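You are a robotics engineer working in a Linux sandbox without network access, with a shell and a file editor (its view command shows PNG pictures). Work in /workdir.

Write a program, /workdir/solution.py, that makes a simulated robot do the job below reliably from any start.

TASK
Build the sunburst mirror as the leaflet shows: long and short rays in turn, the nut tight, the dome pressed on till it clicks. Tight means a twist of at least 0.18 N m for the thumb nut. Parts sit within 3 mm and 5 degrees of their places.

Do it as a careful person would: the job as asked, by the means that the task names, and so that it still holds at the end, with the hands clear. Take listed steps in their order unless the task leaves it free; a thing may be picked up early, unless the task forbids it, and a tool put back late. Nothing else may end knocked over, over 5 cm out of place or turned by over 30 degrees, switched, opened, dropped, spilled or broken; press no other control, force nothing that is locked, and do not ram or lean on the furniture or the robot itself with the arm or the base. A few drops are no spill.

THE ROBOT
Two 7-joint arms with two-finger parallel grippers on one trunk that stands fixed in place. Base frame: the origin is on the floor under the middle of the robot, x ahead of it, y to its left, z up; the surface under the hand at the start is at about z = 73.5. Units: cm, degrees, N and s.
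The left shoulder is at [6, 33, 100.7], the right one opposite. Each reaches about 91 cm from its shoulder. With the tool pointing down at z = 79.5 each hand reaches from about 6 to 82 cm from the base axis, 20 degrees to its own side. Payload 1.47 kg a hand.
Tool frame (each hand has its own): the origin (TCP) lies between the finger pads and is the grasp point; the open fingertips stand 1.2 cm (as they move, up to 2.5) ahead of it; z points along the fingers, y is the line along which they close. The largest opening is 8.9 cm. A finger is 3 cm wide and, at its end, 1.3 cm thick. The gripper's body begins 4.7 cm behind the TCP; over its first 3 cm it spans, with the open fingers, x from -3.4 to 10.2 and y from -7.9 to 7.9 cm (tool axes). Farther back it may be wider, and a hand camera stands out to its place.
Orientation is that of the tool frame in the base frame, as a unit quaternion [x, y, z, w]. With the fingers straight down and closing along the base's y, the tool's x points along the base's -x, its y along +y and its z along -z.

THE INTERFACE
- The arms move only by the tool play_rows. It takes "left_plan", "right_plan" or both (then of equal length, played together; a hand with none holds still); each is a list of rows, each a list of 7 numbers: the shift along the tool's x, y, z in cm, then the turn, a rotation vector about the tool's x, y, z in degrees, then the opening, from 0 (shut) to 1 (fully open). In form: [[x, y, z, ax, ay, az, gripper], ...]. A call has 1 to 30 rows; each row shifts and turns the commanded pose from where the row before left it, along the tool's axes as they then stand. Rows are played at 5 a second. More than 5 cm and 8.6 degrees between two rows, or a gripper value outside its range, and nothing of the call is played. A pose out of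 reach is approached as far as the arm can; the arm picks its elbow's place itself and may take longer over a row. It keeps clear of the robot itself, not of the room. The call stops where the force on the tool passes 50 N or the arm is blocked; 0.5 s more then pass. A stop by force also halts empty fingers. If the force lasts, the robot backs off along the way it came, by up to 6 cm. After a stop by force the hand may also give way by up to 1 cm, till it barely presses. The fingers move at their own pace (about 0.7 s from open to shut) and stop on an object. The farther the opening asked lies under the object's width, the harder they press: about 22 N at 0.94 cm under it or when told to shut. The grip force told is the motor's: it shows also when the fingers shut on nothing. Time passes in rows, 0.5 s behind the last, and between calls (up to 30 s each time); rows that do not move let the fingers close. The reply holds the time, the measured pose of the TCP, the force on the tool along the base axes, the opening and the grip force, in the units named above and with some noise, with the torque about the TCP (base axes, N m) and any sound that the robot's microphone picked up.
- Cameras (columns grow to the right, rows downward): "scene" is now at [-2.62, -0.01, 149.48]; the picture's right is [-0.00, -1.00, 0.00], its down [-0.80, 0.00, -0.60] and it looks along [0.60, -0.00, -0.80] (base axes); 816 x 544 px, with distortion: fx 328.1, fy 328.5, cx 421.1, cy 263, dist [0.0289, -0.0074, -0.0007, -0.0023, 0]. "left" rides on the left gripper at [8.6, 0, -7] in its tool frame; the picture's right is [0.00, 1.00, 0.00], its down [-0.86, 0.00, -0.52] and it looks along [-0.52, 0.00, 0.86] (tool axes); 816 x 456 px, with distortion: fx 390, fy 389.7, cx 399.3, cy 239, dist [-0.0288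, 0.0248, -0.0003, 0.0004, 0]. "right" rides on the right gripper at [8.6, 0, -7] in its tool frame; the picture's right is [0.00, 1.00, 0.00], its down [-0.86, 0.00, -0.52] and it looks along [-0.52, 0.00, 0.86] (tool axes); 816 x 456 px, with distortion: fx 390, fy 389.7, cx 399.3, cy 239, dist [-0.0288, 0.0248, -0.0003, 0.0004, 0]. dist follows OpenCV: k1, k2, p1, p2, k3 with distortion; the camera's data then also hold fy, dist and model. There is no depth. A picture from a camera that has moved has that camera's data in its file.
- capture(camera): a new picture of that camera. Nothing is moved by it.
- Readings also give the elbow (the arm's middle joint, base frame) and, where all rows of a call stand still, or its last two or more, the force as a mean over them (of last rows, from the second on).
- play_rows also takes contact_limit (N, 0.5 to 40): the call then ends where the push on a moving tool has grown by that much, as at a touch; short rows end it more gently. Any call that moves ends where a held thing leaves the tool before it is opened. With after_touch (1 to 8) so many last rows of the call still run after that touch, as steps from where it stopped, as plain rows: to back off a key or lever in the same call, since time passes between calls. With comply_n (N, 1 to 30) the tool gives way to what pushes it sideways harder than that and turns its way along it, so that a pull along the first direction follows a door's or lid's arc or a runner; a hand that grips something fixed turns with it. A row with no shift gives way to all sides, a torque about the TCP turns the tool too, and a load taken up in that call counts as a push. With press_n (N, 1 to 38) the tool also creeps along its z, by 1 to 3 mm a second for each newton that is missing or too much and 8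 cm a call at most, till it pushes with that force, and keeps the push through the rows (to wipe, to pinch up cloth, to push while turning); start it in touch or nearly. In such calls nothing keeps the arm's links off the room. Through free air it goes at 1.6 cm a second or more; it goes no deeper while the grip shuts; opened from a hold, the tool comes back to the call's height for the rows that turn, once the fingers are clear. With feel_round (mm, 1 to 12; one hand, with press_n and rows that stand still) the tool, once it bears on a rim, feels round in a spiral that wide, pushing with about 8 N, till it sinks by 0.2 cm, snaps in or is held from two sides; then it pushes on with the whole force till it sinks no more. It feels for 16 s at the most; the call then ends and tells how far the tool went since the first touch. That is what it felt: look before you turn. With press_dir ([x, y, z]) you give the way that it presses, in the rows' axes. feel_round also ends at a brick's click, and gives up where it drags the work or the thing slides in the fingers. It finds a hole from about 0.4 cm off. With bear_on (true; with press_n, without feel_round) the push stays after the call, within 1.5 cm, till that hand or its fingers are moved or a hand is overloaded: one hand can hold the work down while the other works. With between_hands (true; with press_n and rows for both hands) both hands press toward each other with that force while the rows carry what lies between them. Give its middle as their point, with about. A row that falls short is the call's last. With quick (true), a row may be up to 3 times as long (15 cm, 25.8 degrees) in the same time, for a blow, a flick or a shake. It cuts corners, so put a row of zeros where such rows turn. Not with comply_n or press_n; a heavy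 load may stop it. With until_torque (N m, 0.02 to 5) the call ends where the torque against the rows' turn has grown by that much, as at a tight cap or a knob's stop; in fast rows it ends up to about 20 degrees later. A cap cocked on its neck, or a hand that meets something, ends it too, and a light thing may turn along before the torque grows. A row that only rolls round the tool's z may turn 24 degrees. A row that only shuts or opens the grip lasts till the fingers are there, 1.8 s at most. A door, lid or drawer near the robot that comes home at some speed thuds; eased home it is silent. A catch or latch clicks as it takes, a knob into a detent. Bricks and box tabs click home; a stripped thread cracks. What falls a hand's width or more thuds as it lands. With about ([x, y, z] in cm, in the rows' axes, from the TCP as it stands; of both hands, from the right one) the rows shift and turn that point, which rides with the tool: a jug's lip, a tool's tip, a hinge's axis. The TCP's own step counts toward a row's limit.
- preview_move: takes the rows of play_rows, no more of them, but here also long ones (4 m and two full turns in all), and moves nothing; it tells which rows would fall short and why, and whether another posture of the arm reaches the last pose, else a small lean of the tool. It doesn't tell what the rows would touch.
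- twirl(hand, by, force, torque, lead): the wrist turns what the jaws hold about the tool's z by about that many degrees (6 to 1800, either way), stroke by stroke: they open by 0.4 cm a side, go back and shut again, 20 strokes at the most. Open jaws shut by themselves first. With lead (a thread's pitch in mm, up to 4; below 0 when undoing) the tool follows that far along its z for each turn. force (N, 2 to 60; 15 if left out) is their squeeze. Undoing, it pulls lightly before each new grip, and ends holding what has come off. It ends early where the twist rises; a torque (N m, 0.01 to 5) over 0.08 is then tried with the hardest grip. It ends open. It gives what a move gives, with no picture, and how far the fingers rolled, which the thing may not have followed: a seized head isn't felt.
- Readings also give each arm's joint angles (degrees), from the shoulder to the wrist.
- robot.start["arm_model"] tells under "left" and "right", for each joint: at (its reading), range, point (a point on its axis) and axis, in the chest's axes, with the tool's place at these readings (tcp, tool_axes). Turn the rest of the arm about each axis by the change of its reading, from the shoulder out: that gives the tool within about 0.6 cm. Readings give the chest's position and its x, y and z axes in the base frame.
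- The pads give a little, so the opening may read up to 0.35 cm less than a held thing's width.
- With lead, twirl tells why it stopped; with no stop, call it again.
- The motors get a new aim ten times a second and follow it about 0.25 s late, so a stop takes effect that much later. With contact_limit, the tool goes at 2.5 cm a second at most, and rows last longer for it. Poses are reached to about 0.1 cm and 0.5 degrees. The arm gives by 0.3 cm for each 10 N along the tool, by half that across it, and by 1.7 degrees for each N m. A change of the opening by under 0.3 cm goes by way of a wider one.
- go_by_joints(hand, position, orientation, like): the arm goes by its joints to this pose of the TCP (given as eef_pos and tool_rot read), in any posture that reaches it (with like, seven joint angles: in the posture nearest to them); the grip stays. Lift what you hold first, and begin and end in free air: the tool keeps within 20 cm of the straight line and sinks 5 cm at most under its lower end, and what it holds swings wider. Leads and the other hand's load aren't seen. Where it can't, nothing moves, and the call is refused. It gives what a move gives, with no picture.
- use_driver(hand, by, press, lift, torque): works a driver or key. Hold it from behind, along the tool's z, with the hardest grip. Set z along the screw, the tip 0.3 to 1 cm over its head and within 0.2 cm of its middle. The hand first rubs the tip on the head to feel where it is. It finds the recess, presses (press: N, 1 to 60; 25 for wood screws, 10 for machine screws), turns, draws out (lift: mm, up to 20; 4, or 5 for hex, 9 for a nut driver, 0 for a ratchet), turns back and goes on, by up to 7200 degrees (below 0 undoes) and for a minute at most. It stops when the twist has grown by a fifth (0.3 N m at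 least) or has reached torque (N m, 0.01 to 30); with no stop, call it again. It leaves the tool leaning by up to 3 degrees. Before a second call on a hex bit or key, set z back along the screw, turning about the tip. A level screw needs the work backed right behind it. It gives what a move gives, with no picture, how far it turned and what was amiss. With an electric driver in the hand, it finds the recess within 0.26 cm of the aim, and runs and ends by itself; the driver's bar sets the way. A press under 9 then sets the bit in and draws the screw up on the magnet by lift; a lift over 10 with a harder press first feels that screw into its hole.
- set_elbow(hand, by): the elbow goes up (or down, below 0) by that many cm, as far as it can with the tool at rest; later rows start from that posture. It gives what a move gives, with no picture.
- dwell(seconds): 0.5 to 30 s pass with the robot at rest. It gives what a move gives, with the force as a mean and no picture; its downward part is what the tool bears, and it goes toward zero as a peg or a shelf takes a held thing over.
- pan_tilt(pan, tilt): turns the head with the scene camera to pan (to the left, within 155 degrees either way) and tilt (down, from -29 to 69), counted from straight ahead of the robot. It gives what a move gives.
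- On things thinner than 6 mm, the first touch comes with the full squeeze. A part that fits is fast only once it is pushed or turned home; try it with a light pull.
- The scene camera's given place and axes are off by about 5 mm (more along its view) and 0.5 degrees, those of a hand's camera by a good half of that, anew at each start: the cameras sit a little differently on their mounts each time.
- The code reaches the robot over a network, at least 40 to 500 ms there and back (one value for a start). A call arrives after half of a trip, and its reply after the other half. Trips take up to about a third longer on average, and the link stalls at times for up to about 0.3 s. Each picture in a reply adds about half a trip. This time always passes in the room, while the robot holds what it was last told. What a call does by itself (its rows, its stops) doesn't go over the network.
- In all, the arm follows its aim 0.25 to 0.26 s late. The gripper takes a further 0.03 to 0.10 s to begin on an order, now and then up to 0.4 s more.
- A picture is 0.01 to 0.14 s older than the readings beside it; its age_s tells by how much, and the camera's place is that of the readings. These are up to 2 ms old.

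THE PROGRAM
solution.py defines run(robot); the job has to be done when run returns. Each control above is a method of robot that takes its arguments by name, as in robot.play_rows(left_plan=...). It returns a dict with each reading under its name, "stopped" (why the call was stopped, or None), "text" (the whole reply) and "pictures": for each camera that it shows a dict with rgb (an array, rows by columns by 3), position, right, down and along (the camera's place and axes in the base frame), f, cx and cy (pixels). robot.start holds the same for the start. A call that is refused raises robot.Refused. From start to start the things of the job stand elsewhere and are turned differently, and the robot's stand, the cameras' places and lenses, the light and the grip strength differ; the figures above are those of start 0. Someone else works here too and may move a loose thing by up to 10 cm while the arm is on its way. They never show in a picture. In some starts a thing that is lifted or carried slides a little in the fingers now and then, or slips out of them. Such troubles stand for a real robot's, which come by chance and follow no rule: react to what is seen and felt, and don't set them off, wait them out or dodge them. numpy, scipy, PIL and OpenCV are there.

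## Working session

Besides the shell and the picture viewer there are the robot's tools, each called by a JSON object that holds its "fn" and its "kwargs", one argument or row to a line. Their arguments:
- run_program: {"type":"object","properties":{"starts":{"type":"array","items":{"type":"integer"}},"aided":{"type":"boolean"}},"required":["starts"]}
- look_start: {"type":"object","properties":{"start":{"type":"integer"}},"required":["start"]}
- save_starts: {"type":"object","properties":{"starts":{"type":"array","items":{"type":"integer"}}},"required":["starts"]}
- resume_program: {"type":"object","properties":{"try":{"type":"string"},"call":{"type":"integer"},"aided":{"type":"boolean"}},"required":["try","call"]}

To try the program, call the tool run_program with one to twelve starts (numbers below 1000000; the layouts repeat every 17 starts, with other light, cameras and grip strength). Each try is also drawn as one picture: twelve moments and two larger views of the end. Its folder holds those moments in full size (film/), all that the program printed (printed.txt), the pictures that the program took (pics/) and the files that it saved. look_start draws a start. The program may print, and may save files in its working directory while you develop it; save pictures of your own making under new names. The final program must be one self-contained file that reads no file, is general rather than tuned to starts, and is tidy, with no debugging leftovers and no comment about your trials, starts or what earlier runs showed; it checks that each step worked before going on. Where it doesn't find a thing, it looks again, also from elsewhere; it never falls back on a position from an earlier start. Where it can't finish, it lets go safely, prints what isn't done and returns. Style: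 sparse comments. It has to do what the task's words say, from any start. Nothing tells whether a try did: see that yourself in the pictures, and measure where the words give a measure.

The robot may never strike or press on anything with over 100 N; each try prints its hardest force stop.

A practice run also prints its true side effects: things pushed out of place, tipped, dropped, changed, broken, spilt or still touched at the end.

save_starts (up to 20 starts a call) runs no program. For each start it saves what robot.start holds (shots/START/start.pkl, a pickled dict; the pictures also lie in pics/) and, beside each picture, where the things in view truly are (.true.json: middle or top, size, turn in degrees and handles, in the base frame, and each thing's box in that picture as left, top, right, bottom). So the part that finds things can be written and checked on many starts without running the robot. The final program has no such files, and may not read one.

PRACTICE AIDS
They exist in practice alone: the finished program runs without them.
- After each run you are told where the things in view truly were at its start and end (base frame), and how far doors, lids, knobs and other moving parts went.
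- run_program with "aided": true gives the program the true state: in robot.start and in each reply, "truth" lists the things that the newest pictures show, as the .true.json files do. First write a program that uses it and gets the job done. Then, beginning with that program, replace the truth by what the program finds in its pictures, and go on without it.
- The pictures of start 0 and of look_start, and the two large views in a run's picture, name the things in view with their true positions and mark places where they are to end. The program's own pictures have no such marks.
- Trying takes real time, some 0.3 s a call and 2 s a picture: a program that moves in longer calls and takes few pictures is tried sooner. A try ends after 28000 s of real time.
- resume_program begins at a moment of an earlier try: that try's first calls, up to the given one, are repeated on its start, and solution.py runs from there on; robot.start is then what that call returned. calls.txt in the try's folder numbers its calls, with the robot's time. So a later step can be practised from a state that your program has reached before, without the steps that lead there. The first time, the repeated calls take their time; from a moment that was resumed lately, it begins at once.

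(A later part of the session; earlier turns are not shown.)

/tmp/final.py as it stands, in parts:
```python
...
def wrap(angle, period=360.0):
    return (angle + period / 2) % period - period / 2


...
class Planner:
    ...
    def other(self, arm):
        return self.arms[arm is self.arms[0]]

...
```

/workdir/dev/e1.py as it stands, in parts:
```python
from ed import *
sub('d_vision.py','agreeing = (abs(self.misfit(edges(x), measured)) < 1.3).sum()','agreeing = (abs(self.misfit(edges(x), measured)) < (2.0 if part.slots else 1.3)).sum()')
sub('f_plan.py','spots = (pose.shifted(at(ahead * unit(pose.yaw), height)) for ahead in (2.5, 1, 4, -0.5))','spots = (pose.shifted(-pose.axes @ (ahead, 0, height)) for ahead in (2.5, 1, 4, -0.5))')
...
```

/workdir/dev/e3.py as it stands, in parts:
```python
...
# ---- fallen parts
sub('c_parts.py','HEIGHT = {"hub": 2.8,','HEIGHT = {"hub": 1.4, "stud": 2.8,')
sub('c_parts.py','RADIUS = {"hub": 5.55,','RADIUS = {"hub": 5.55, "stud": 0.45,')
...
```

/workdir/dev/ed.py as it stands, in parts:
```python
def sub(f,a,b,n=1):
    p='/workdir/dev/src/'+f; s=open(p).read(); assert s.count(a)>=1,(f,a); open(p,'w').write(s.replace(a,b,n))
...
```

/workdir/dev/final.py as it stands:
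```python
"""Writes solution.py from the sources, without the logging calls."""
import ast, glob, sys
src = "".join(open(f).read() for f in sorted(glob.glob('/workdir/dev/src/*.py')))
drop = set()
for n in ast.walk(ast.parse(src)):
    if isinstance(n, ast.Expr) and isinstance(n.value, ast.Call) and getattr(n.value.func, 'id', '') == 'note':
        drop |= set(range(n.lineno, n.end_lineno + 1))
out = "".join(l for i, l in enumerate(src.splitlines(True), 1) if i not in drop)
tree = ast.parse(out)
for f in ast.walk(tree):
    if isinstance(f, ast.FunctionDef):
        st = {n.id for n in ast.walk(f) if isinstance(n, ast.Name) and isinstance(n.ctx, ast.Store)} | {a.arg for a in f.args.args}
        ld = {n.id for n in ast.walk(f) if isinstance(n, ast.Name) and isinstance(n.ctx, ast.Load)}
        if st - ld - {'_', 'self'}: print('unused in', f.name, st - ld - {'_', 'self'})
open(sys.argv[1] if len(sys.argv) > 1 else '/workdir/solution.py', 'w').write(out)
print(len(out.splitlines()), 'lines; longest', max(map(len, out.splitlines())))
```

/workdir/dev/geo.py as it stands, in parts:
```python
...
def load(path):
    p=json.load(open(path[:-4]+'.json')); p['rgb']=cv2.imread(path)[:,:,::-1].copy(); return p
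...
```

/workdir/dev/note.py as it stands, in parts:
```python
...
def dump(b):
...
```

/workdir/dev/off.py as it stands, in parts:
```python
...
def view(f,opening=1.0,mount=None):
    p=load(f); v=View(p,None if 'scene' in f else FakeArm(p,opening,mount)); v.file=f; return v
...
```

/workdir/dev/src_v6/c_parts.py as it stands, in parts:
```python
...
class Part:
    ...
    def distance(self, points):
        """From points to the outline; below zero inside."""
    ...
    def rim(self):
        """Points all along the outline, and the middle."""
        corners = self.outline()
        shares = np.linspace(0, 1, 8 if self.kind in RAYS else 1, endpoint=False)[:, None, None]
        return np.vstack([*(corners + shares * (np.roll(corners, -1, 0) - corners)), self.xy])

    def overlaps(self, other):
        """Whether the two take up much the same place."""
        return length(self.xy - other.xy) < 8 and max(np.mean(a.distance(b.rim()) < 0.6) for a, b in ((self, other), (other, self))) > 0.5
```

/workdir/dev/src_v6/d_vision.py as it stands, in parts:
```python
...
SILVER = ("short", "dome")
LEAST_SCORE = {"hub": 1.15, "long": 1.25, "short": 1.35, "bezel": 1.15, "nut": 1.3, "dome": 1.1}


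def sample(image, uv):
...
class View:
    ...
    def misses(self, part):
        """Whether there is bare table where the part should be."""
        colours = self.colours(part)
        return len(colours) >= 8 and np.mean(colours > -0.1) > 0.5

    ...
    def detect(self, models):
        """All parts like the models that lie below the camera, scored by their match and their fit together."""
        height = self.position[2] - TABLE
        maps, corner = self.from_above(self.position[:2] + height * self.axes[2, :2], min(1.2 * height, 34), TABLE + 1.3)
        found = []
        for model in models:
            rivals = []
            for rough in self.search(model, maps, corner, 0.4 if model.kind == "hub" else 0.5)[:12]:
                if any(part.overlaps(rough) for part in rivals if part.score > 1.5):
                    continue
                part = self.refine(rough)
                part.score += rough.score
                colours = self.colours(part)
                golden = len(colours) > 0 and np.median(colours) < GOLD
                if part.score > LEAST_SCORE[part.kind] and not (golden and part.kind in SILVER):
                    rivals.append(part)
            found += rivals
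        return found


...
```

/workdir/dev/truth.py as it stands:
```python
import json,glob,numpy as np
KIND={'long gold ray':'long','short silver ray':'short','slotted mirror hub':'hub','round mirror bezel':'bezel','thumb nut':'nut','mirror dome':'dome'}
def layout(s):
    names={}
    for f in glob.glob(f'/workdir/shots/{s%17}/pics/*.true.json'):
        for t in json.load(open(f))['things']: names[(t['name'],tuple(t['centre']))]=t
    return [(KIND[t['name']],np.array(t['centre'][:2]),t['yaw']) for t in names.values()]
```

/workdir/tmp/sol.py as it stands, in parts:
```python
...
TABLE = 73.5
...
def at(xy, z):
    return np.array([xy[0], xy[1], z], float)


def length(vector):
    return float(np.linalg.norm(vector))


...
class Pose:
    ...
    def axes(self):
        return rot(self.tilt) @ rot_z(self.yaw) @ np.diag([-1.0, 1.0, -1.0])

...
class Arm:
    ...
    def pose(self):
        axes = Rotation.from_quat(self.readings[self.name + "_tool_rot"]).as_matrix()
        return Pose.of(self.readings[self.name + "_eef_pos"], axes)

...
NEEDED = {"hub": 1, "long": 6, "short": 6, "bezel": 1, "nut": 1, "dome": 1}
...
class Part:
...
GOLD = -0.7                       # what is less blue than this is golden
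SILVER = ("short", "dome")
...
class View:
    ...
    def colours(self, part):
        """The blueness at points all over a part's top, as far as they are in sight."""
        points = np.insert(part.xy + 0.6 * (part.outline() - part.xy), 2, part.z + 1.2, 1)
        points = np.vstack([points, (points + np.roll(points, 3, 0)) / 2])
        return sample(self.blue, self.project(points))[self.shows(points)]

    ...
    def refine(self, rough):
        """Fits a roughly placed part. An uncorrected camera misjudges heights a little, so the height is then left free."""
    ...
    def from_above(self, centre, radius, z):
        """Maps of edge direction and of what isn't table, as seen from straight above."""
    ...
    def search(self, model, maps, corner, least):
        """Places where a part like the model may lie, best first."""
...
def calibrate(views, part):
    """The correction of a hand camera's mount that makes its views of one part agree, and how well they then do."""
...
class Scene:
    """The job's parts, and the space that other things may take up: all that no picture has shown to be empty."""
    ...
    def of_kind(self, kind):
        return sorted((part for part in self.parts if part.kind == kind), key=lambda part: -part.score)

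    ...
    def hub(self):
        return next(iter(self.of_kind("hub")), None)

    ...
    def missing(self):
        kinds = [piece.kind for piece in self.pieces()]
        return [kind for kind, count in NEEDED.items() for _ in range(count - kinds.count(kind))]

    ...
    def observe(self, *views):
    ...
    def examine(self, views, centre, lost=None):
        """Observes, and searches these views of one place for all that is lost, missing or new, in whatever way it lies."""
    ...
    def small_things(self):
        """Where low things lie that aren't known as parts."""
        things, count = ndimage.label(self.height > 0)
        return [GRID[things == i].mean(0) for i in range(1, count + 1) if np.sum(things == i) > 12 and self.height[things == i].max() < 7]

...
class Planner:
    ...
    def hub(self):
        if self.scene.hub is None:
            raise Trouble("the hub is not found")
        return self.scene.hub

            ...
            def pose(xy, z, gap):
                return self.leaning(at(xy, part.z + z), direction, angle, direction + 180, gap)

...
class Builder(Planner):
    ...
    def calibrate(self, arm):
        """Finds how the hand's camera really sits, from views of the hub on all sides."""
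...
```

View /workdir/tmp/v.png

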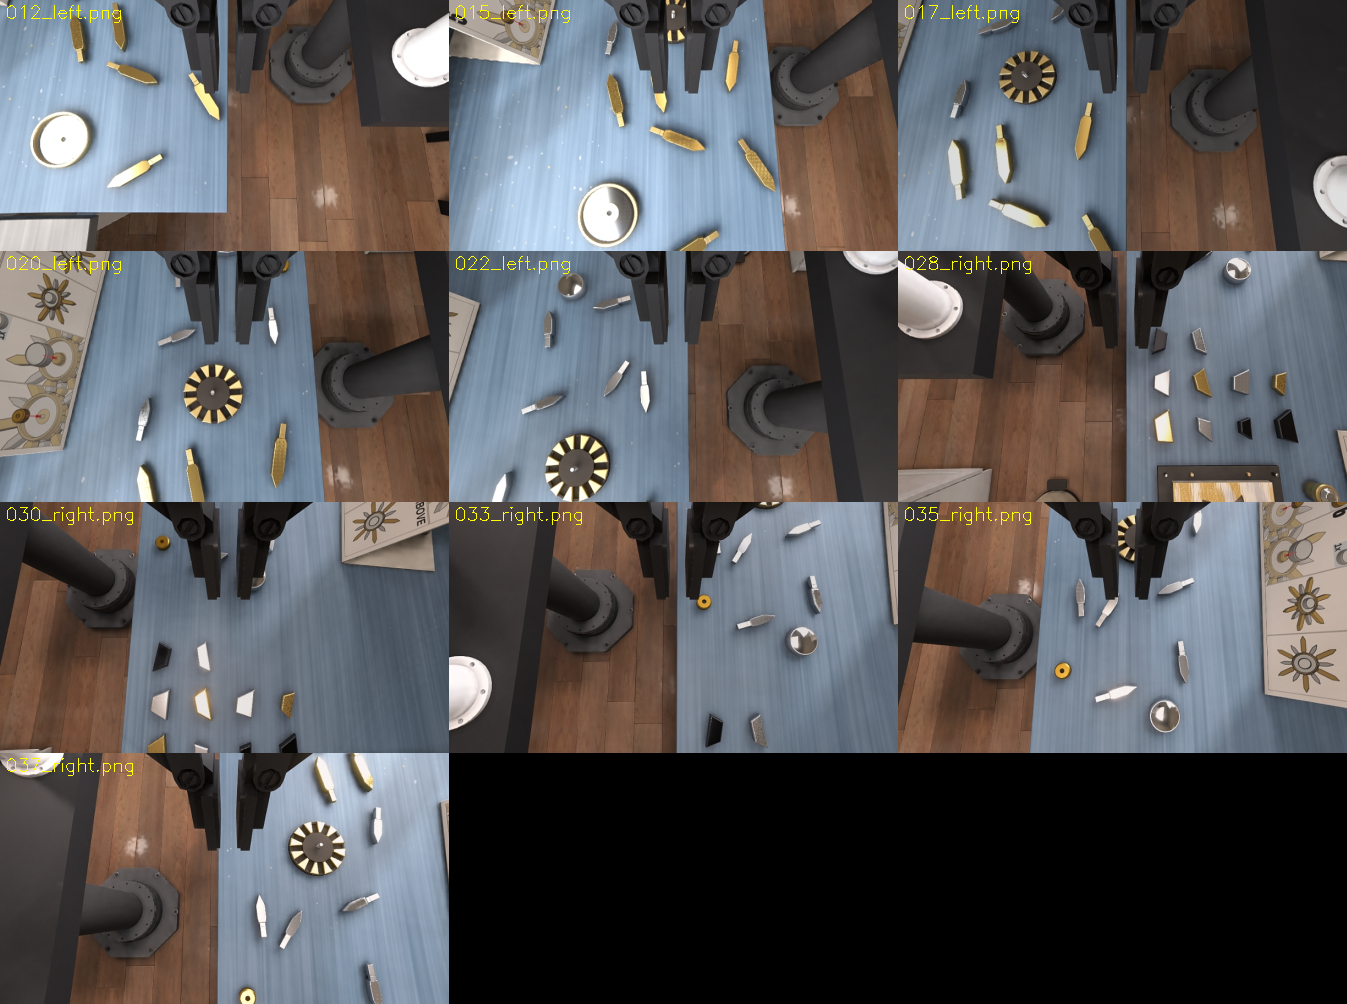

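```bash
cd /workdir/dev; cat > t_123.py <<'EOF'
from off import *
import re, sol
sol.note=lambda *a,**k:print('   note',*[(x.kind,np.round(x.xy,1),round(x.z-TABLE,1),round(x.score,2)) if isinstance(x,Part) else x for x in a])
fs=sorted([f for f in glob.glob('../runs/037_start123/pics/*.png') if '/000_' not in f],key=lambda f:int(re.findall(r'/(\d+)_[a-z]+.png',f)[0]))
M={'left':None,'right':None}
def V(f,op=1.0):
    side='left' if 'left' in f else 'right'
    v=view(f,op,M[side])
    if v.arm: v.arm.calibrated=5*(M[side] is not None)
    return v
def show(sc): print('  missing',sc.missing(),[(p.kind,*np.round(p.xy).astype(int).tolist(),round(p.score,2)) for p in sorted(sc.parts,key=lambda p:p.kind) if p.kind not in('long',)])
sc=Scene(); sc.observe(*[V(f) for f in fs[:11]])
M['left']=calibrate([V(f,4.0) for f in fs[11:16]],sc.hub); print(M)
for i in [i for i,f in enumerate(fs) if 'scene' in f][:4]:
  for f in fs[i+1:i+4]:
    v=V(f); h=v.position[2]-TABLE
    maps,corner=v.from_above(v.position[:2]+h*v.axes[2,:2],min(1.2*h,34),TABLE+1.3)
    r=v.search(Part('bezel',np.zeros(2)),maps,corner,0.2)[:3]
    print(f.split('/')[-1],[(np.round(p.xy,1).tolist(),round(p.score,2),round(v.refine(p).score,2)) for p in r])
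sc=Scene(); sc.observe(*[V(f) for f in fs[16:27]]); show(sc); print([np.round(x) for x in sorted(sc.small_things(),key=lambda xy:length(xy-sc.hub.xy))])
for k in range(6):
    vs=[V(f) for f in fs[27+5*k:32+5*k]]; c=np.mean([v.pose.p[:2] for v in vs],0); print([f.split('/')[-1] for f in fs[27+5*k:32+5*k]],np.round(c))
    sc.examine(vs,c); show(sc)
EOF
python3 t_123.py
```

```text
{'left': array([-0.1 , -0.23,  0.07,  0.37,  0.01, -0.04]), 'right': None}
012_left.png [([76.7, 50.0], 0.45, 0.32)]
015_left.png [([77.0, 49.6], 0.67, 0.49), ([96.4, 16.2], 0.29, 0.28), ([96.2, 13.0], 0.28, 0.31)]
017_left.png [([65.6, 11.1], 0.55, 0.32), ([64.4, 14.9], 0.22, 0.19), ([66.4, 14.9], 0.21, 0.2)]
065_left.png [([71.1, 68.0], 0.22, 0.15), ([64.3, 68.0], 0.22, 0.28), ([69.1, 68.0], 0.22, 0.13)]
068_left.png [([77.3, 49.8], 0.65, 0.42)]
070_left.png [([65.6, 11.3], 0.55, 0.32), ([64.6, 14.7], 0.23, 0.29), ([66.6, 14.9], 0.21, 0.25)]
195_left.png [([76.5, 49.7], 0.56, 0.28)]
197_left.png [([76.9, 49.5], 0.4, 0.69), ([96.5, 15.9], 0.32, 0.22), ([96.3, 8.3], 0.26, 0.33)]
199_left.png [([65.5, 11.3], 0.6, 0.29), ([64.5, 14.9], 0.21, 0.23), ([62.9, 13.7], 0.21, 0.21)]
315_left.png [([76.6, 49.9], 0.46, 0.24)]
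317_left.png [([77.0, 49.8], 0.65, 0.54), ([96.4, 16.2], 0.28, 0.2), ([96.2, 13.0], 0.28, 0.33)]
319_left.png [([65.6, 11.4], 0.56, 0.34), ([64.4, 15.0], 0.22, 0.23), ([63.4, 14.8], 0.2, 0.23)]
  missing ['bezel'] [('dome', 70, -24, 1.35), ('hub', 66, 11, 1.91), ('nut', 51, -16, 1.89), ('short', 54, -1, 1.91), ('short', 63, -20, 1.88), ('short', 78, 14, 1.82), ('short', 73, -16, 1.8), ('short', 60, -3, 1.8), ('short', 71, 0, 1.69)]
[array([ 60., -39.]), array([ 53., -39.]), array([ 68., -48.]), array([ 60., -48.]), array([ 75., -48.]), array([ 53., -48.]), array([ 61., -56.]), array([ 76., -56.]), array([ 53., -56.])]
['096_left.png', '099_left.png', '101_left.png', '103_left.png', '106_left.png'] [66. 11.]
   note search ('bezel', array([66., 12.]), np.float64(3.7), np.float64(0.07)) roll 0 pitch 25.717140681823786
  missing ['bezel'] [('dome', 70, -24, 1.35), ('hub', 66, 11, 1.93), ('nut', 51, -16, 1.46), ('short', 54, -1, 1.86), ('short', 78, 15, 1.86), ('short', 60, -3, 1.79), ('short', 72, 0, 1.75), ('short', 74, -16, 1.69), ('short', 63, -20, 1.88)]
['112_right.png', '115_right.png', '117_right.png', '119_right.png', '121_right.png'] [ 60. -39.]
  missing ['bezel'] [('dome', 70, -23, np.float64(1.45)), ('hub', 66, 11, 1.93), ('nut', 51, -15, np.float64(1.66)), ('short', 74, -15, np.float64(1.81)), ('short', 62, -19, np.float64(1.73)), ('short', 54, -1, 1.86), ('short', 78, 15, 1.86), ('short', 60, -3, 1.79), ('short', 72, 0, 1.75)]
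['125_right.png', '127_right.png', '129_right.png', '132_right.png', '134_right.png'] [ 52. -39.]
  missing ['bezel'] [('dome', 70, -23, np.float64(1.45)), ('hub', 66, 11, 1.93), ('nut', 51, -15, np.float64(1.76)), ('short', 63, -19, np.float64(1.83)), ('short', 74, -14, np.float64(1.79)), ('short', 54, -1, 1.86), ('short', 78, 15, 1.86), ('short', 60, -3, 1.79), ('short', 72, 0, 1.75)]
['137_right.png', '140_right.png', '142_right.png', '144_right.png', '146_right.png'] [ 68. -48.]
  missing ['bezel', 'nut'] [('dome', 70, -23, np.float64(1.45)), ('hub', 66, 11, 1.93), ('short', 63, -19, np.float64(1.75)), ('short', 74, -14, np.float64(1.79)), ('short', 54, -1, 1.86), ('short', 78, 15, 1.86), ('short', 60, -3, 1.79), ('short', 72, 0, 1.75)]
['152_right.png', '154_right.png', '156_right.png', '159_right.png', '161_right.png'] [ 60. -48.]
  missing ['short', 'bezel'] [('dome', 70, -23, np.float64(1.45)), ('hub', 66, 11, 1.93), ('nut', 51, -15, np.float64(1.54)), ('short', 63, -19, np.float64(1.79)), ('short', 54, -1, 1.86), ('short', 78, 15, 1.86), ('short', 60, -3, 1.79), ('short', 72, 0, 1.75)]
['164_right.png', '167_right.png', '169_right.png', '171_right.png', '173_right.png'] [ 71. -47.]
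  missing ['short', 'bezel', 'nut'] [('dome', 70, -23, np.float64(1.65)), ('hub', 66, 11, 1.93), ('short', 63, -19, np.float64(1.71)), ('short', 54, -1, 1.86), ('short', 78, 15, 1.86), ('short', 60, -3, 1.79), ('short', 72, 0, 1.75)]
```

```bash
cd /workdir/dev; nproc; cat truth.py | head -30; cat > t_scores.py <<'EOF'
from off import *
import re, sol, multiprocessing as mp
sol.note=lambda *a,**k:None
cv2.setNumThreads(1)
def one(d):
    fs=sorted([f for f in glob.glob(d+'/pics/*.png') if '/000_' not in f],key=lambda f:int(re.findall(r'/(\d+)_[a-z]+.png',f)[0]))
    out=[]
    for f in fs[1:11]:
        v=view(f); v.arm.calibrated=0; h=v.position[2]-TABLE
        maps,corner=v.from_above(v.position[:2]+h*v.axes[2,:2],min(1.2*h,34),TABLE+1.3)
        for kind in ('bezel','dome','nut'):
            for r in v.search(Part(kind,np.zeros(2)),maps,corner,0.3)[:12]:
                p=v.refine(r); c=v.colours(p)
                out.append((kind,p.xy,r.score,p.score,len(c)>0 and np.median(c)<GOLD))
    return d,out
if __name__=='__main__':
    ds=sorted(glob.glob('../runs/030_*')+glob.glob('../runs/037_*'))
    with mp.Pool(4) as P: R=P.map(one,ds)
    pickle.dump(R,open('../tmp/scores.pkl','wb'))
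EOF
time OMP_NUM_THREADS=1 python3 t_scores.py
```

```text
2
import json,glob,numpy as np
KIND={'long gold ray':'long','short silver ray':'short','slotted mirror hub':'hub','round mirror bezel':'bezel','thumb nut':'nut','mirror dome':'dome'}
def layout(s):
    names={}
    for f in glob.glob(f'/workdir/shots/{s%17}/pics/*.true.json'):
        for t in json.load(open(f))['things']: names[(t['name'],tuple(t['centre']))]=t
    return [(KIND[t['name']],np.array(t['centre'][:2]),t['yaw']) for t in names.values()]
real	1m9.016s
user	2m5.446s
sys	0m9.308s
```

```bash
cd /workdir/dev; cat > t_scores2.py <<'EOF'
from off import *
R=pickle.load(open('../tmp/scores.pkl','rb'))
for kind in ('bezel','dome','nut'):
    print(kind)
    for d,out in R:
        s=int(d.split('start')[1]); L=layout(s)
        t=[c for k,c,_ in L if k==kind][0]
        true=sorted([(round(a+b,2),round(a,2)) for k,xy,a,b,g in out if k==kind and length(xy-t)<2.5],reverse=True)[:3]
        def near(xy):
            k,c,_=min(L,key=lambda e:length(e[1]-xy)); return k if length(c-xy)<5 else np.round(xy).astype(int).tolist()
        false=sorted([(round(a+b,2),round(a,2),str(near(xy))) for k,xy,a,b,g in out if k==kind and length(xy-t)>=4 and not(g and kind in SILVER)],reverse=True)
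        f2=[f for f in false if f[2]!='hub'][:2]; f1=[f for f in false if f[2]=='hub'][:1]
        print(' ',s,' '.join(f'{a:.2f}({b:.2f})' for a,b in true),'| false',' '.join(f'{a:.2f}({b:.2f}){c}' for a,b,c in f1+f2))
EOF
python3 t_scores2.py
```

```text
bezel
  102 1.62(0.87) 1.05(0.74) 0.66(0.41) | false 0.94(0.59)hub 0.50(0.34)[90, -4]
  103 1.71(0.84) 1.51(0.70) | false 0.89(0.48)hub
  104 1.75(0.86) 1.30(0.85) | false 1.08(0.67)hub 0.57(0.30)[74, -14]
  105 1.40(0.62) 0.91(0.54) | false 1.13(0.65)hub 0.70(0.31)[88, 4] 0.66(0.31)[30, -18]
  106 1.30(0.71) 0.83(0.54) | false 1.02(0.62)hub 0.61(0.33)[93, -16] 0.56(0.32)[94, -17]
  107 1.49(0.72) 1.16(0.64) 0.92(0.48) | false 1.03(0.59)hub 0.58(0.31)[76, -33] 0.57(0.31)[75, -33]
  108 1.56(0.83) 1.51(0.82) | false 0.94(0.63)hub
  109 1.73(0.85) 0.96(0.52) | false 0.90(0.58)hub 0.69(0.30)[70, -57] 0.60(0.30)[68, 20]
  110 1.73(0.74) 1.59(0.82) | false 1.09(0.66)hub
  111 1.65(0.76) | false 1.05(0.63)hub 0.68(0.34)[80, -1] 0.61(0.31)[81, -1]
  112 1.69(0.85) 1.43(0.73) 1.10(0.34) | false 1.02(0.67)hub 0.68(0.32)[74, -9] 0.52(0.30)[74, -7]
  113 1.58(0.81) 1.27(0.49) 1.23(0.53) | false 1.16(0.66)hub 0.54(0.32)[79, -22] 0.50(0.30)[75, -67]
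  114 1.53(0.83) 1.36(0.61) 1.14(0.36) | false 1.04(0.60)hub 0.60(0.32)[77, -24] 0.54(0.31)[78, -24]
  115 1.59(0.88) 1.54(0.85) | false 0.94(0.63)hub 0.60(0.34)[78, 9] 0.56(0.34)[78, 8]
  116 1.58(0.78) 1.56(0.87) | false 0.95(0.58)hub 0.63(0.32)[77, -27] 0.51(0.32)[76, -27]
  117 1.32(0.87) 1.20(0.79) 0.78(0.49) | false 1.15(0.68)hub
  118 1.91(0.91) 1.17(0.68) 0.57(0.33) | false 0.93(0.58)hub 0.63(0.32)[76, -11] 0.61(0.31)[76, -10]
  119 1.95(0.95) 1.46(0.76) 0.81(0.48) | false 0.94(0.59)hub 0.57(0.31)[90, -6]
  120 1.62(0.84) 1.46(0.69) | false 0.96(0.63)hub
  121 1.65(0.86) 1.35(0.83) | false 1.03(0.62)hub 0.57(0.33)[75, -13]
  122 1.85(0.88) 1.30(0.58) | false 0.97(0.62)hub 0.65(0.32)[89, 4]
  123 0.93(0.67) 0.76(0.45) | false 1.18(0.64)hub 0.57(0.34)[93, -17] 0.57(0.31)[93, -17]
  124 1.63(0.75) 1.20(0.47) 1.10(0.65) | false 1.00(0.59)hub 0.59(0.32)[75, -33] 0.51(0.30)[76, -32]
  125 1.43(0.81) 1.22(0.79) 0.83(0.30) | false 1.13(0.65)hub
dome
  102 1.69(0.88) 1.61(0.90) | false 0.80(0.36)hub 0.91(0.32)[91, -22] 0.87(0.31)[89, -6]
  103 1.53(0.58) 1.48(0.84) 1.08(0.56) | false 0.74(0.34)hub 0.81(0.41)[40, -26] 0.76(0.38)[46, -50]
  104 1.62(0.83) 1.52(0.84) 1.32(0.71) | false 0.75(0.30)hub 0.79(0.38)[68, -50] 0.76(0.37)[72, -13]
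  105 1.62(0.85) 1.30(0.59) 1.25(0.40) | false 0.78(0.33)hub 0.84(0.38)[74, -67] 0.77(0.50)[71, -56]
  106 1.67(0.87) 1.58(0.87) 1.23(0.43) | false 0.77(0.37)hub 0.90(0.52)[54, -56] 0.84(0.38)[95, 19]
  107 1.67(0.90) 1.62(0.84) 1.24(0.69) | false 0.75(0.33)hub 0.75(0.41)[74, -35] 0.72(0.36)[77, -36]
  108 1.60(0.90) 1.43(0.84) 1.27(0.66) | false 0.81(0.37)hub 0.87(0.33)[95, -12] 0.82(0.44)[40, -26]
  109 1.79(0.86) 1.71(0.86) 1.52(0.78) | false 0.88(0.33)hub 0.93(0.46)[35, -51] 0.88(0.49)[34, -51]
  110 1.61(0.90) 1.57(0.91) 1.52(0.82) | false 0.76(0.31)hub 0.88(0.32)bezel 0.78(0.41)[83, 1]
  111 1.61(0.86) 1.51(0.85) 1.13(0.47) | false 0.78(0.33)hub 0.84(0.32)[89, -35] 0.80(0.32)bezel
  112 1.58(0.88) 1.53(0.89) | false 0.80(0.38)hub 0.87(0.44)[76, -44] 0.83(0.33)bezel
  113 1.58(0.86) 1.47(0.82) 1.35(0.80) | false 0.81(0.40)hub 0.97(0.53)[39, -61] 0.89(0.41)[77, -24]
  114 1.56(0.86) 1.46(0.89) 1.14(0.40) | false 0.77(0.34)hub 0.93(0.50)[44, -61] 0.82(0.34)bezel
  115 1.63(0.90) 1.52(0.69) 1.24(0.59) | false 0.81(0.36)hub 0.95(0.35)[92, 14] 0.93(0.32)[88, 11]
  116 1.47(0.72) 1.33(0.86) 1.17(0.58) | false 0.83(0.36)hub 0.84(0.48)[57, -61] 0.82(0.32)[74, -24]
  117 1.60(0.91) 1.51(0.83) | false 0.81(0.35)hub 0.89(0.40)[76, -40] 0.79(0.31)bezel
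  118 1.43(0.88) 1.35(0.83) 1.28(0.37) | false 0.84(0.36)hub 0.90(0.33)[77, -29] 0.81(0.40)[80, -45]
  119 1.84(0.89) 1.72(0.91) | false 0.75(0.32)hub 0.92(0.33)[92, -23] 0.89(0.32)[92, -24]
  120 1.56(0.83) 1.41(0.52) 1.16(0.48) | false 0.80(0.33)hub 0.85(0.43)[40, -25] 0.80(0.37)[87, -4]
  121 1.63(0.80) 1.43(0.87) 1.23(0.66) | false 0.72(0.31)hub 0.88(0.37)[86, -13] 0.73(0.37)[69, -50]
  122 1.37(0.83) 1.32(0.51) 1.19(0.63) | false 0.81(0.38)hub 0.83(0.51)[71, -56] 0.79(0.39)[74, -67]
  123 1.44(0.85) 1.29(0.86) 1.24(0.55) | false 0.76(0.33)hub 0.87(0.51)[53, -56] 0.79(0.49)[75, -56]
  124 1.78(0.90) 1.41(0.83) 1.35(0.62) | false 0.76(0.31)hub 0.85(0.42)[75, -35] 0.77(0.36)[67, 1]
  125 1.51(0.89) 1.38(0.83) 1.22(0.42) | false 0.80(0.39)hub 0.77(0.35)[40, -25] 0.73(0.33)[77, -15]
nut
  102 1.84(0.93) 1.69(0.87) 1.60(0.87) | false 0.77(0.41)hub 1.16(0.35)long 1.15(0.63)[43, -49]
  103 1.74(0.87) 1.67(0.87) | false 0.80(0.35)hub 1.05(0.46)dome 1.02(0.50)long
  104 1.93(0.93) 1.88(0.94) | false 0.94(0.38)hub 1.16(0.58)[60, -63] 1.08(0.47)dome
  105 1.96(0.96) 1.93(0.93) 1.69(0.87) | false 0.91(0.37)hub 1.08(0.47)long 0.99(0.58)[70, -48]
  106 1.69(0.92) 1.41(0.56) 1.07(0.54) | false 0.85(0.35)hub 1.02(0.54)[53, -39] 0.96(0.53)[68, -57]
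  107 1.89(0.93) 1.67(0.86) | false 0.88(0.38)hub 1.05(0.46)dome 1.02(0.45)short
  108 1.90(0.90) 1.79(0.92) | false 0.80(0.36)hub 1.02(0.56)[70, -63] 0.94(0.55)long
  109 1.94(0.96) 1.90(0.94) 1.74(0.91) | false 0.88(0.36)hub 1.17(0.65)[60, -62] 1.13(0.57)[48, -51]
  110 1.65(0.83) 1.60(0.76) 1.58(0.81) | false 0.88(0.38)hub 0.95(0.40)long 0.94(0.40)long
  111 1.81(0.92) 1.73(0.85) 1.72(0.88) | false 0.86(0.45)hub 0.97(0.55)[63, -57] 0.95(0.56)[70, -49]
  112 1.72(0.92) 1.71(0.88) 1.66(0.89) | false 0.81(0.40)hub 1.08(0.58)[61, -63] 1.03(0.42)long
  113 1.85(0.88) 1.53(0.87) 1.37(0.57) | false 0.88(0.40)hub 1.00(0.53)[38, -45] 1.00(0.52)[61, -53]
  114 1.93(0.96) 1.58(0.86) 1.10(0.55) | false 0.78(0.37)hub 1.20(0.51)dome 1.04(0.46)long
  115 1.70(0.84) 1.69(0.89) 1.65(0.87) | false 0.85(0.39)hub 1.11(0.59)[66, -53] 1.05(0.46)long
  116 1.89(0.95) 1.89(0.94) 1.72(0.88) | false 0.90(0.34)hub 1.16(0.55)[56, -53] 0.98(0.48)long
  117 1.85(0.94) 1.81(0.94) | false 0.85(0.38)hub 1.22(0.45)long 1.14(0.59)[65, -58]
  118 1.86(0.91) 1.82(0.93) 1.65(0.88) | false 0.76(0.37)hub 1.12(0.60)[43, -49] 1.09(0.57)[65, -58]
  119 1.86(0.95) 1.78(0.92) 1.78(0.89) | false 0.86(0.36)hub 1.06(0.63)[43, -49] 0.97(0.58)[66, -58]
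  120 1.78(0.83) 1.71(0.88) 0.99(0.33) | false 0.82(0.34)hub 1.01(0.56)[71, -58] 0.98(0.57)[48, -49]
  121 1.87(0.90) 1.78(0.92) | false 0.75(0.35)hub 1.00(0.45)long 0.99(0.42)dome
  122 1.90(0.93) 1.88(0.93) 1.71(0.89) | false 0.90(0.35)hub 0.97(0.54)[63, -56] 0.96(0.57)[70, -48]
  123 1.79(0.92) 1.29(0.55) 0.86(0.40) | false 0.87(0.39)hub 1.13(0.59)[75, -48] 1.02(0.59)[75, -48]
  124 1.81(0.90) 1.57(0.83) | false 0.84(0.37)hub 0.99(0.39)dome 0.97(0.43)short
  125 1.80(0.93) 1.78(0.93) | false 0.80(0.37)hub 1.11(0.53)dome 0.99(0.47)dome
```

```bash
cd /workdir/dev; python3 - <<'EOF'
from ed import *
sub('d_vision.py','''LEAST_SCORE = {"hub": 1.15, "long": 1.25, "short": 1.35, "bezel": 1.15, "nut": 1.3, "dome": 1.1}
''','''LEAST_SCORE = {"hub": 1.15, "long": 1.25, "short": 1.35, "bezel": 1.15, "nut": 1.3, "dome": 1.1}
LEAST_FROM_AFAR = {**LEAST_SCORE, "bezel": 0.85}        # glare can wash out the bezel's inner edges
''')
sub('d_vision.py','''        found = []
        for model in models:
            rivals = []''','''        least, found = LEAST_FROM_AFAR if height > 30 else LEAST_SCORE, []
        for model in models:
            rivals = []''')
sub('d_vision.py','if part.score > LEAST_SCORE[part.kind] and','if part.score > least[part.kind] and')
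sub('d_vision.py','''        """Whether there is bare table where the part should be."""
        colours = self.colours(part)
''','''        """Whether there is bare table where the part should be. An uncorrected camera can tell only from near by."""
        if self.arm and not self.arm.calibrated and length(at(part.xy, part.z) - self.position) > 30:
            return False
        colours = self.colours(part)
''')
EOF
cat > t_surveys.py <<'EOF'
from off import *
import re, sol, multiprocessing as mp
sol.note=lambda *a,**k:None
cv2.setNumThreads(1)
def one(d):
    fs=sorted([f for f in glob.glob(d+'/pics/*.png') if '/000_' not in f],key=lambda f:int(re.findall(r'/(\d+)_[a-z]+.png',f)[0]))
    out=[]
    for i in [i for i,f in enumerate(fs) if 'scene' in f][:4 if '123' in d else 1]:
        vs=[view(f) for f in fs[i:i+11]]
        for v in vs[1:]: v.arm.calibrated=0
        sc=Scene(); sc.observe(*vs); L=layout(int(d.split('start')[1]))
        n=Counter(p.kind for p in sc.parts); t=[c for k,c,_ in L if k=='bezel'][0]
        out.append(f"{d[-3:]} h{vs[1].position[2]-TABLE:.0f} missing {sc.missing()} extra {dict(n-Counter(NEEDED))} bezel {[(round(p.score,2),round(length(p.xy-t),1)) for p in sc.of_kind('bezel')]}")
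    return out
if __name__=='__main__':
    with mp.Pool(2) as P:
        for o in P.map(one,sorted(glob.glob('../runs/030_*')+glob.glob('../runs/037_*'))): print(*o,sep='\n')
EOF
time OMP_NUM_THREADS=1 python3 t_surveys.py; python3 t_123.py | tail -14 | cut -c1-120
```

```text
102 h41 missing [] extra {} bezel [(1.62, 0.2)]
103 h41 missing [] extra {} bezel [(1.71, 0.0)]
104 h41 missing [] extra {'long': 2} bezel [(1.75, 0.2)]
105 h41 missing [] extra {'short': 1} bezel [(1.4, 0.6)]
106 h41 missing [] extra {} bezel [(1.3, 0.2)]
107 h41 missing [] extra {'short': 1} bezel [(1.49, 0.6)]
108 h41 missing [] extra {} bezel [(1.56, 0.5)]
109 h41 missing [] extra {} bezel [(1.73, 0.3)]
110 h41 missing [] extra {} bezel [(1.73, 0.3)]
111 h41 missing [] extra {'long': 1} bezel [(1.65, 0.4)]
112 h41 missing [] extra {} bezel [(1.69, 0.2)]
113 h41 missing [] extra {} bezel [(1.58, 0.3)]
114 h41 missing [] extra {} bezel [(1.53, 0.1)]
115 h41 missing [] extra {} bezel [(1.59, 0.1)]
116 h41 missing [] extra {} bezel [(1.58, 0.4)]
117 h41 missing [] extra {} bezel [(1.32, 0.6)]
118 h41 missing [] extra {'short': 1} bezel [(1.91, 0.4)]
119 h41 missing [] extra {} bezel [(1.95, 0.3)]
120 h41 missing [] extra {} bezel [(1.62, 0.3)]
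121 h41 missing [] extra {} bezel [(1.65, 0.3)]
122 h41 missing [] extra {} bezel [(1.85, 0.2)]
123 h41 missing [] extra {'short': 2} bezel [(0.93, 0.4)]
123 h41 missing [] extra {} bezel [(1.13, 0.2)]
123 h41 missing ['bezel'] extra {'short': 1} bezel []
123 h41 missing [] extra {'short': 2} bezel [(1.24, 0.2)]
124 h41 missing [] extra {} bezel [(1.63, 0.3)]
125 h41 missing [] extra {} bezel [(1.43, 0.2)]
  missing [] [('bezel', 77, 50, 1.08), ('dome', 70, -24, 1.35), ('hub', 66, 11, 1.91), ('nut', 51, -16, 1.89), ('short',
[array([ 60., -39.]), array([ 53., -39.]), array([ 68., -48.]), array([ 60., -48.]), array([ 75., -48.]), array([ 53., -
['096_left.png', '099_left.png', '101_left.png', '103_left.png', '106_left.png'] [66. 11.]
  missing [] [('bezel', 77, 50, 1.08), ('dome', 70, -24, 1.35), ('hub', 66, 11, 1.93), ('nut', 51, -16, 1.46), ('short',
['112_right.png', '115_right.png', '117_right.png', '119_right.png', '121_right.png'] [ 60. -39.]
  missing [] [('bezel', 77, 50, 1.08), ('dome', 70, -23, np.float64(1.45)), ('hub', 66, 11, 1.93), ('nut', 51, -15, np.f
['125_right.png', '127_right.png', '129_right.png', '132_right.png', '134_right.png'] [ 52. -39.]
  missing [] [('bezel', 77, 50, 1.08), ('dome', 70, -23, np.float64(1.45)), ('hub', 66, 11, 1.93), ('nut', 51, -15, np.f
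['137_right.png', '140_right.png', '142_right.png', '144_right.png', '146_right.png'] [ 68. -48.]
  missing [] [('bezel', 77, 50, 1.08), ('dome', 70, -23, np.float64(1.45)), ('hub', 66, 11, 1.93), ('nut', 51, -15, np.f
['152_right.png', '154_right.png', '156_right.png', '159_right.png', '161_right.png'] [ 60. -48.]
  missing [] [('bezel', 77, 50, 1.08), ('dome', 70, -23, np.float64(1.45)), ('hub', 66, 11, 1.93), ('nut', 51, -15, np.f
['164_right.png', '167_right.png', '169_right.png', '171_right.png', '173_right.png'] [ 71. -47.]
  missing [] [('bezel', 77, 50, 1.08), ('dome', 70, -23, np.float64(1.65)), ('hub', 66, 11, 1.93), ('nut', 51, -15, np.f
real	4m13.640s
user	6m25.545s
sys	1m2.180s
```

```bash
cd /workdir/dev; python3 - <<'EOF'
from ed import *
sub('c_parts.py','''        return length(self.xy - other.xy) < 8 and max(np.mean(a.distance(b.rim()) < 0.6) for a, b in ((self, other), (other, self))) > 0.5''',
'''        apart = length(self.xy - other.xy)
        if self.kind == other.kind and apart < 1.6 and abs(wrap(self.yaw - other.yaw)) < 15:
            return True
        return apart < 8 and max(np.mean(a.distance(b.rim()) < 0.6) for a, b in ((self, other), (other, self))) > 0.5''')
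EOF
sed -i "s#sorted(glob.glob('../runs/030_\*')+glob.glob('../runs/037_\*'))#[g for s in (104,105,107,111,118,123) for g in glob.glob(f'../runs/03[07]_start{s}')]#" t_surveys.py; OMP_NUM_THREADS=1 python3 t_surveys.py; cd ..; python3 dev/final.py; python3 dev/lint.py solution.py; grep -c note solution.py; python3 -m py_compile solution.py; cp solution.py dev/final_v3.py; diff dev/final_v2.py solution.py
```

```text
104 h41 missing [] extra {} bezel [(1.75, 0.2)]
105 h41 missing [] extra {} bezel [(1.4, 0.6)]
107 h41 missing [] extra {} bezel [(1.49, 0.6)]
111 h41 missing [] extra {'long': 1} bezel [(1.65, 0.4)]
118 h41 missing [] extra {} bezel [(1.91, 0.4)]
123 h41 missing [] extra {} bezel [(0.93, 0.4)]
123 h41 missing [] extra {} bezel [(1.13, 0.2)]
123 h41 missing ['bezel'] extra {} bezel []
123 h41 missing [] extra {} bezel [(1.24, 0.2)]
1925 lines; longest 138
undefined set()
unknown attrs {'copy'}
unused ['__post_init__', 'run']
0
393c393,396
<         return length(self.xy - other.xy) < 8 and max(np.mean(a.distance(b.rim()) < 0.6) for a, b in ((self, other), (other, self))) > 0.5
---
>         apart = length(self.xy - other.xy)
>         if self.kind == other.kind and apart < 1.6 and abs(wrap(self.yaw - other.yaw)) < 15:
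>             return True
>         return apart < 8 and max(np.mean(a.distance(b.rim()) < 0.6) for a, b in ((self, other), (other, self))) > 0.5
401a405
> LEAST_FROM_AFAR = {**LEAST_SCORE, "bezel": 0.85}        # glare can wash out the bezel's inner edges
469c473,475
<         """Whether there is bare table where the part should be."""
---
>         """Whether there is bare table where the part should be. An uncorrected camera can tell only from near by."""
>         if self.arm and not self.arm.calibrated and length(at(part.xy, part.z) - self.position) > 30:
>             return False
562c568
<         found = []
---
>         least, found = LEAST_FROM_AFAR if height > 30 else LEAST_SCORE, []
572c578
<                 if part.score > LEAST_SCORE[part.kind] and not (golden and part.kind in SILVER):
---
>                 if part.score > least[part.kind] and not (golden and part.kind in SILVER):
```

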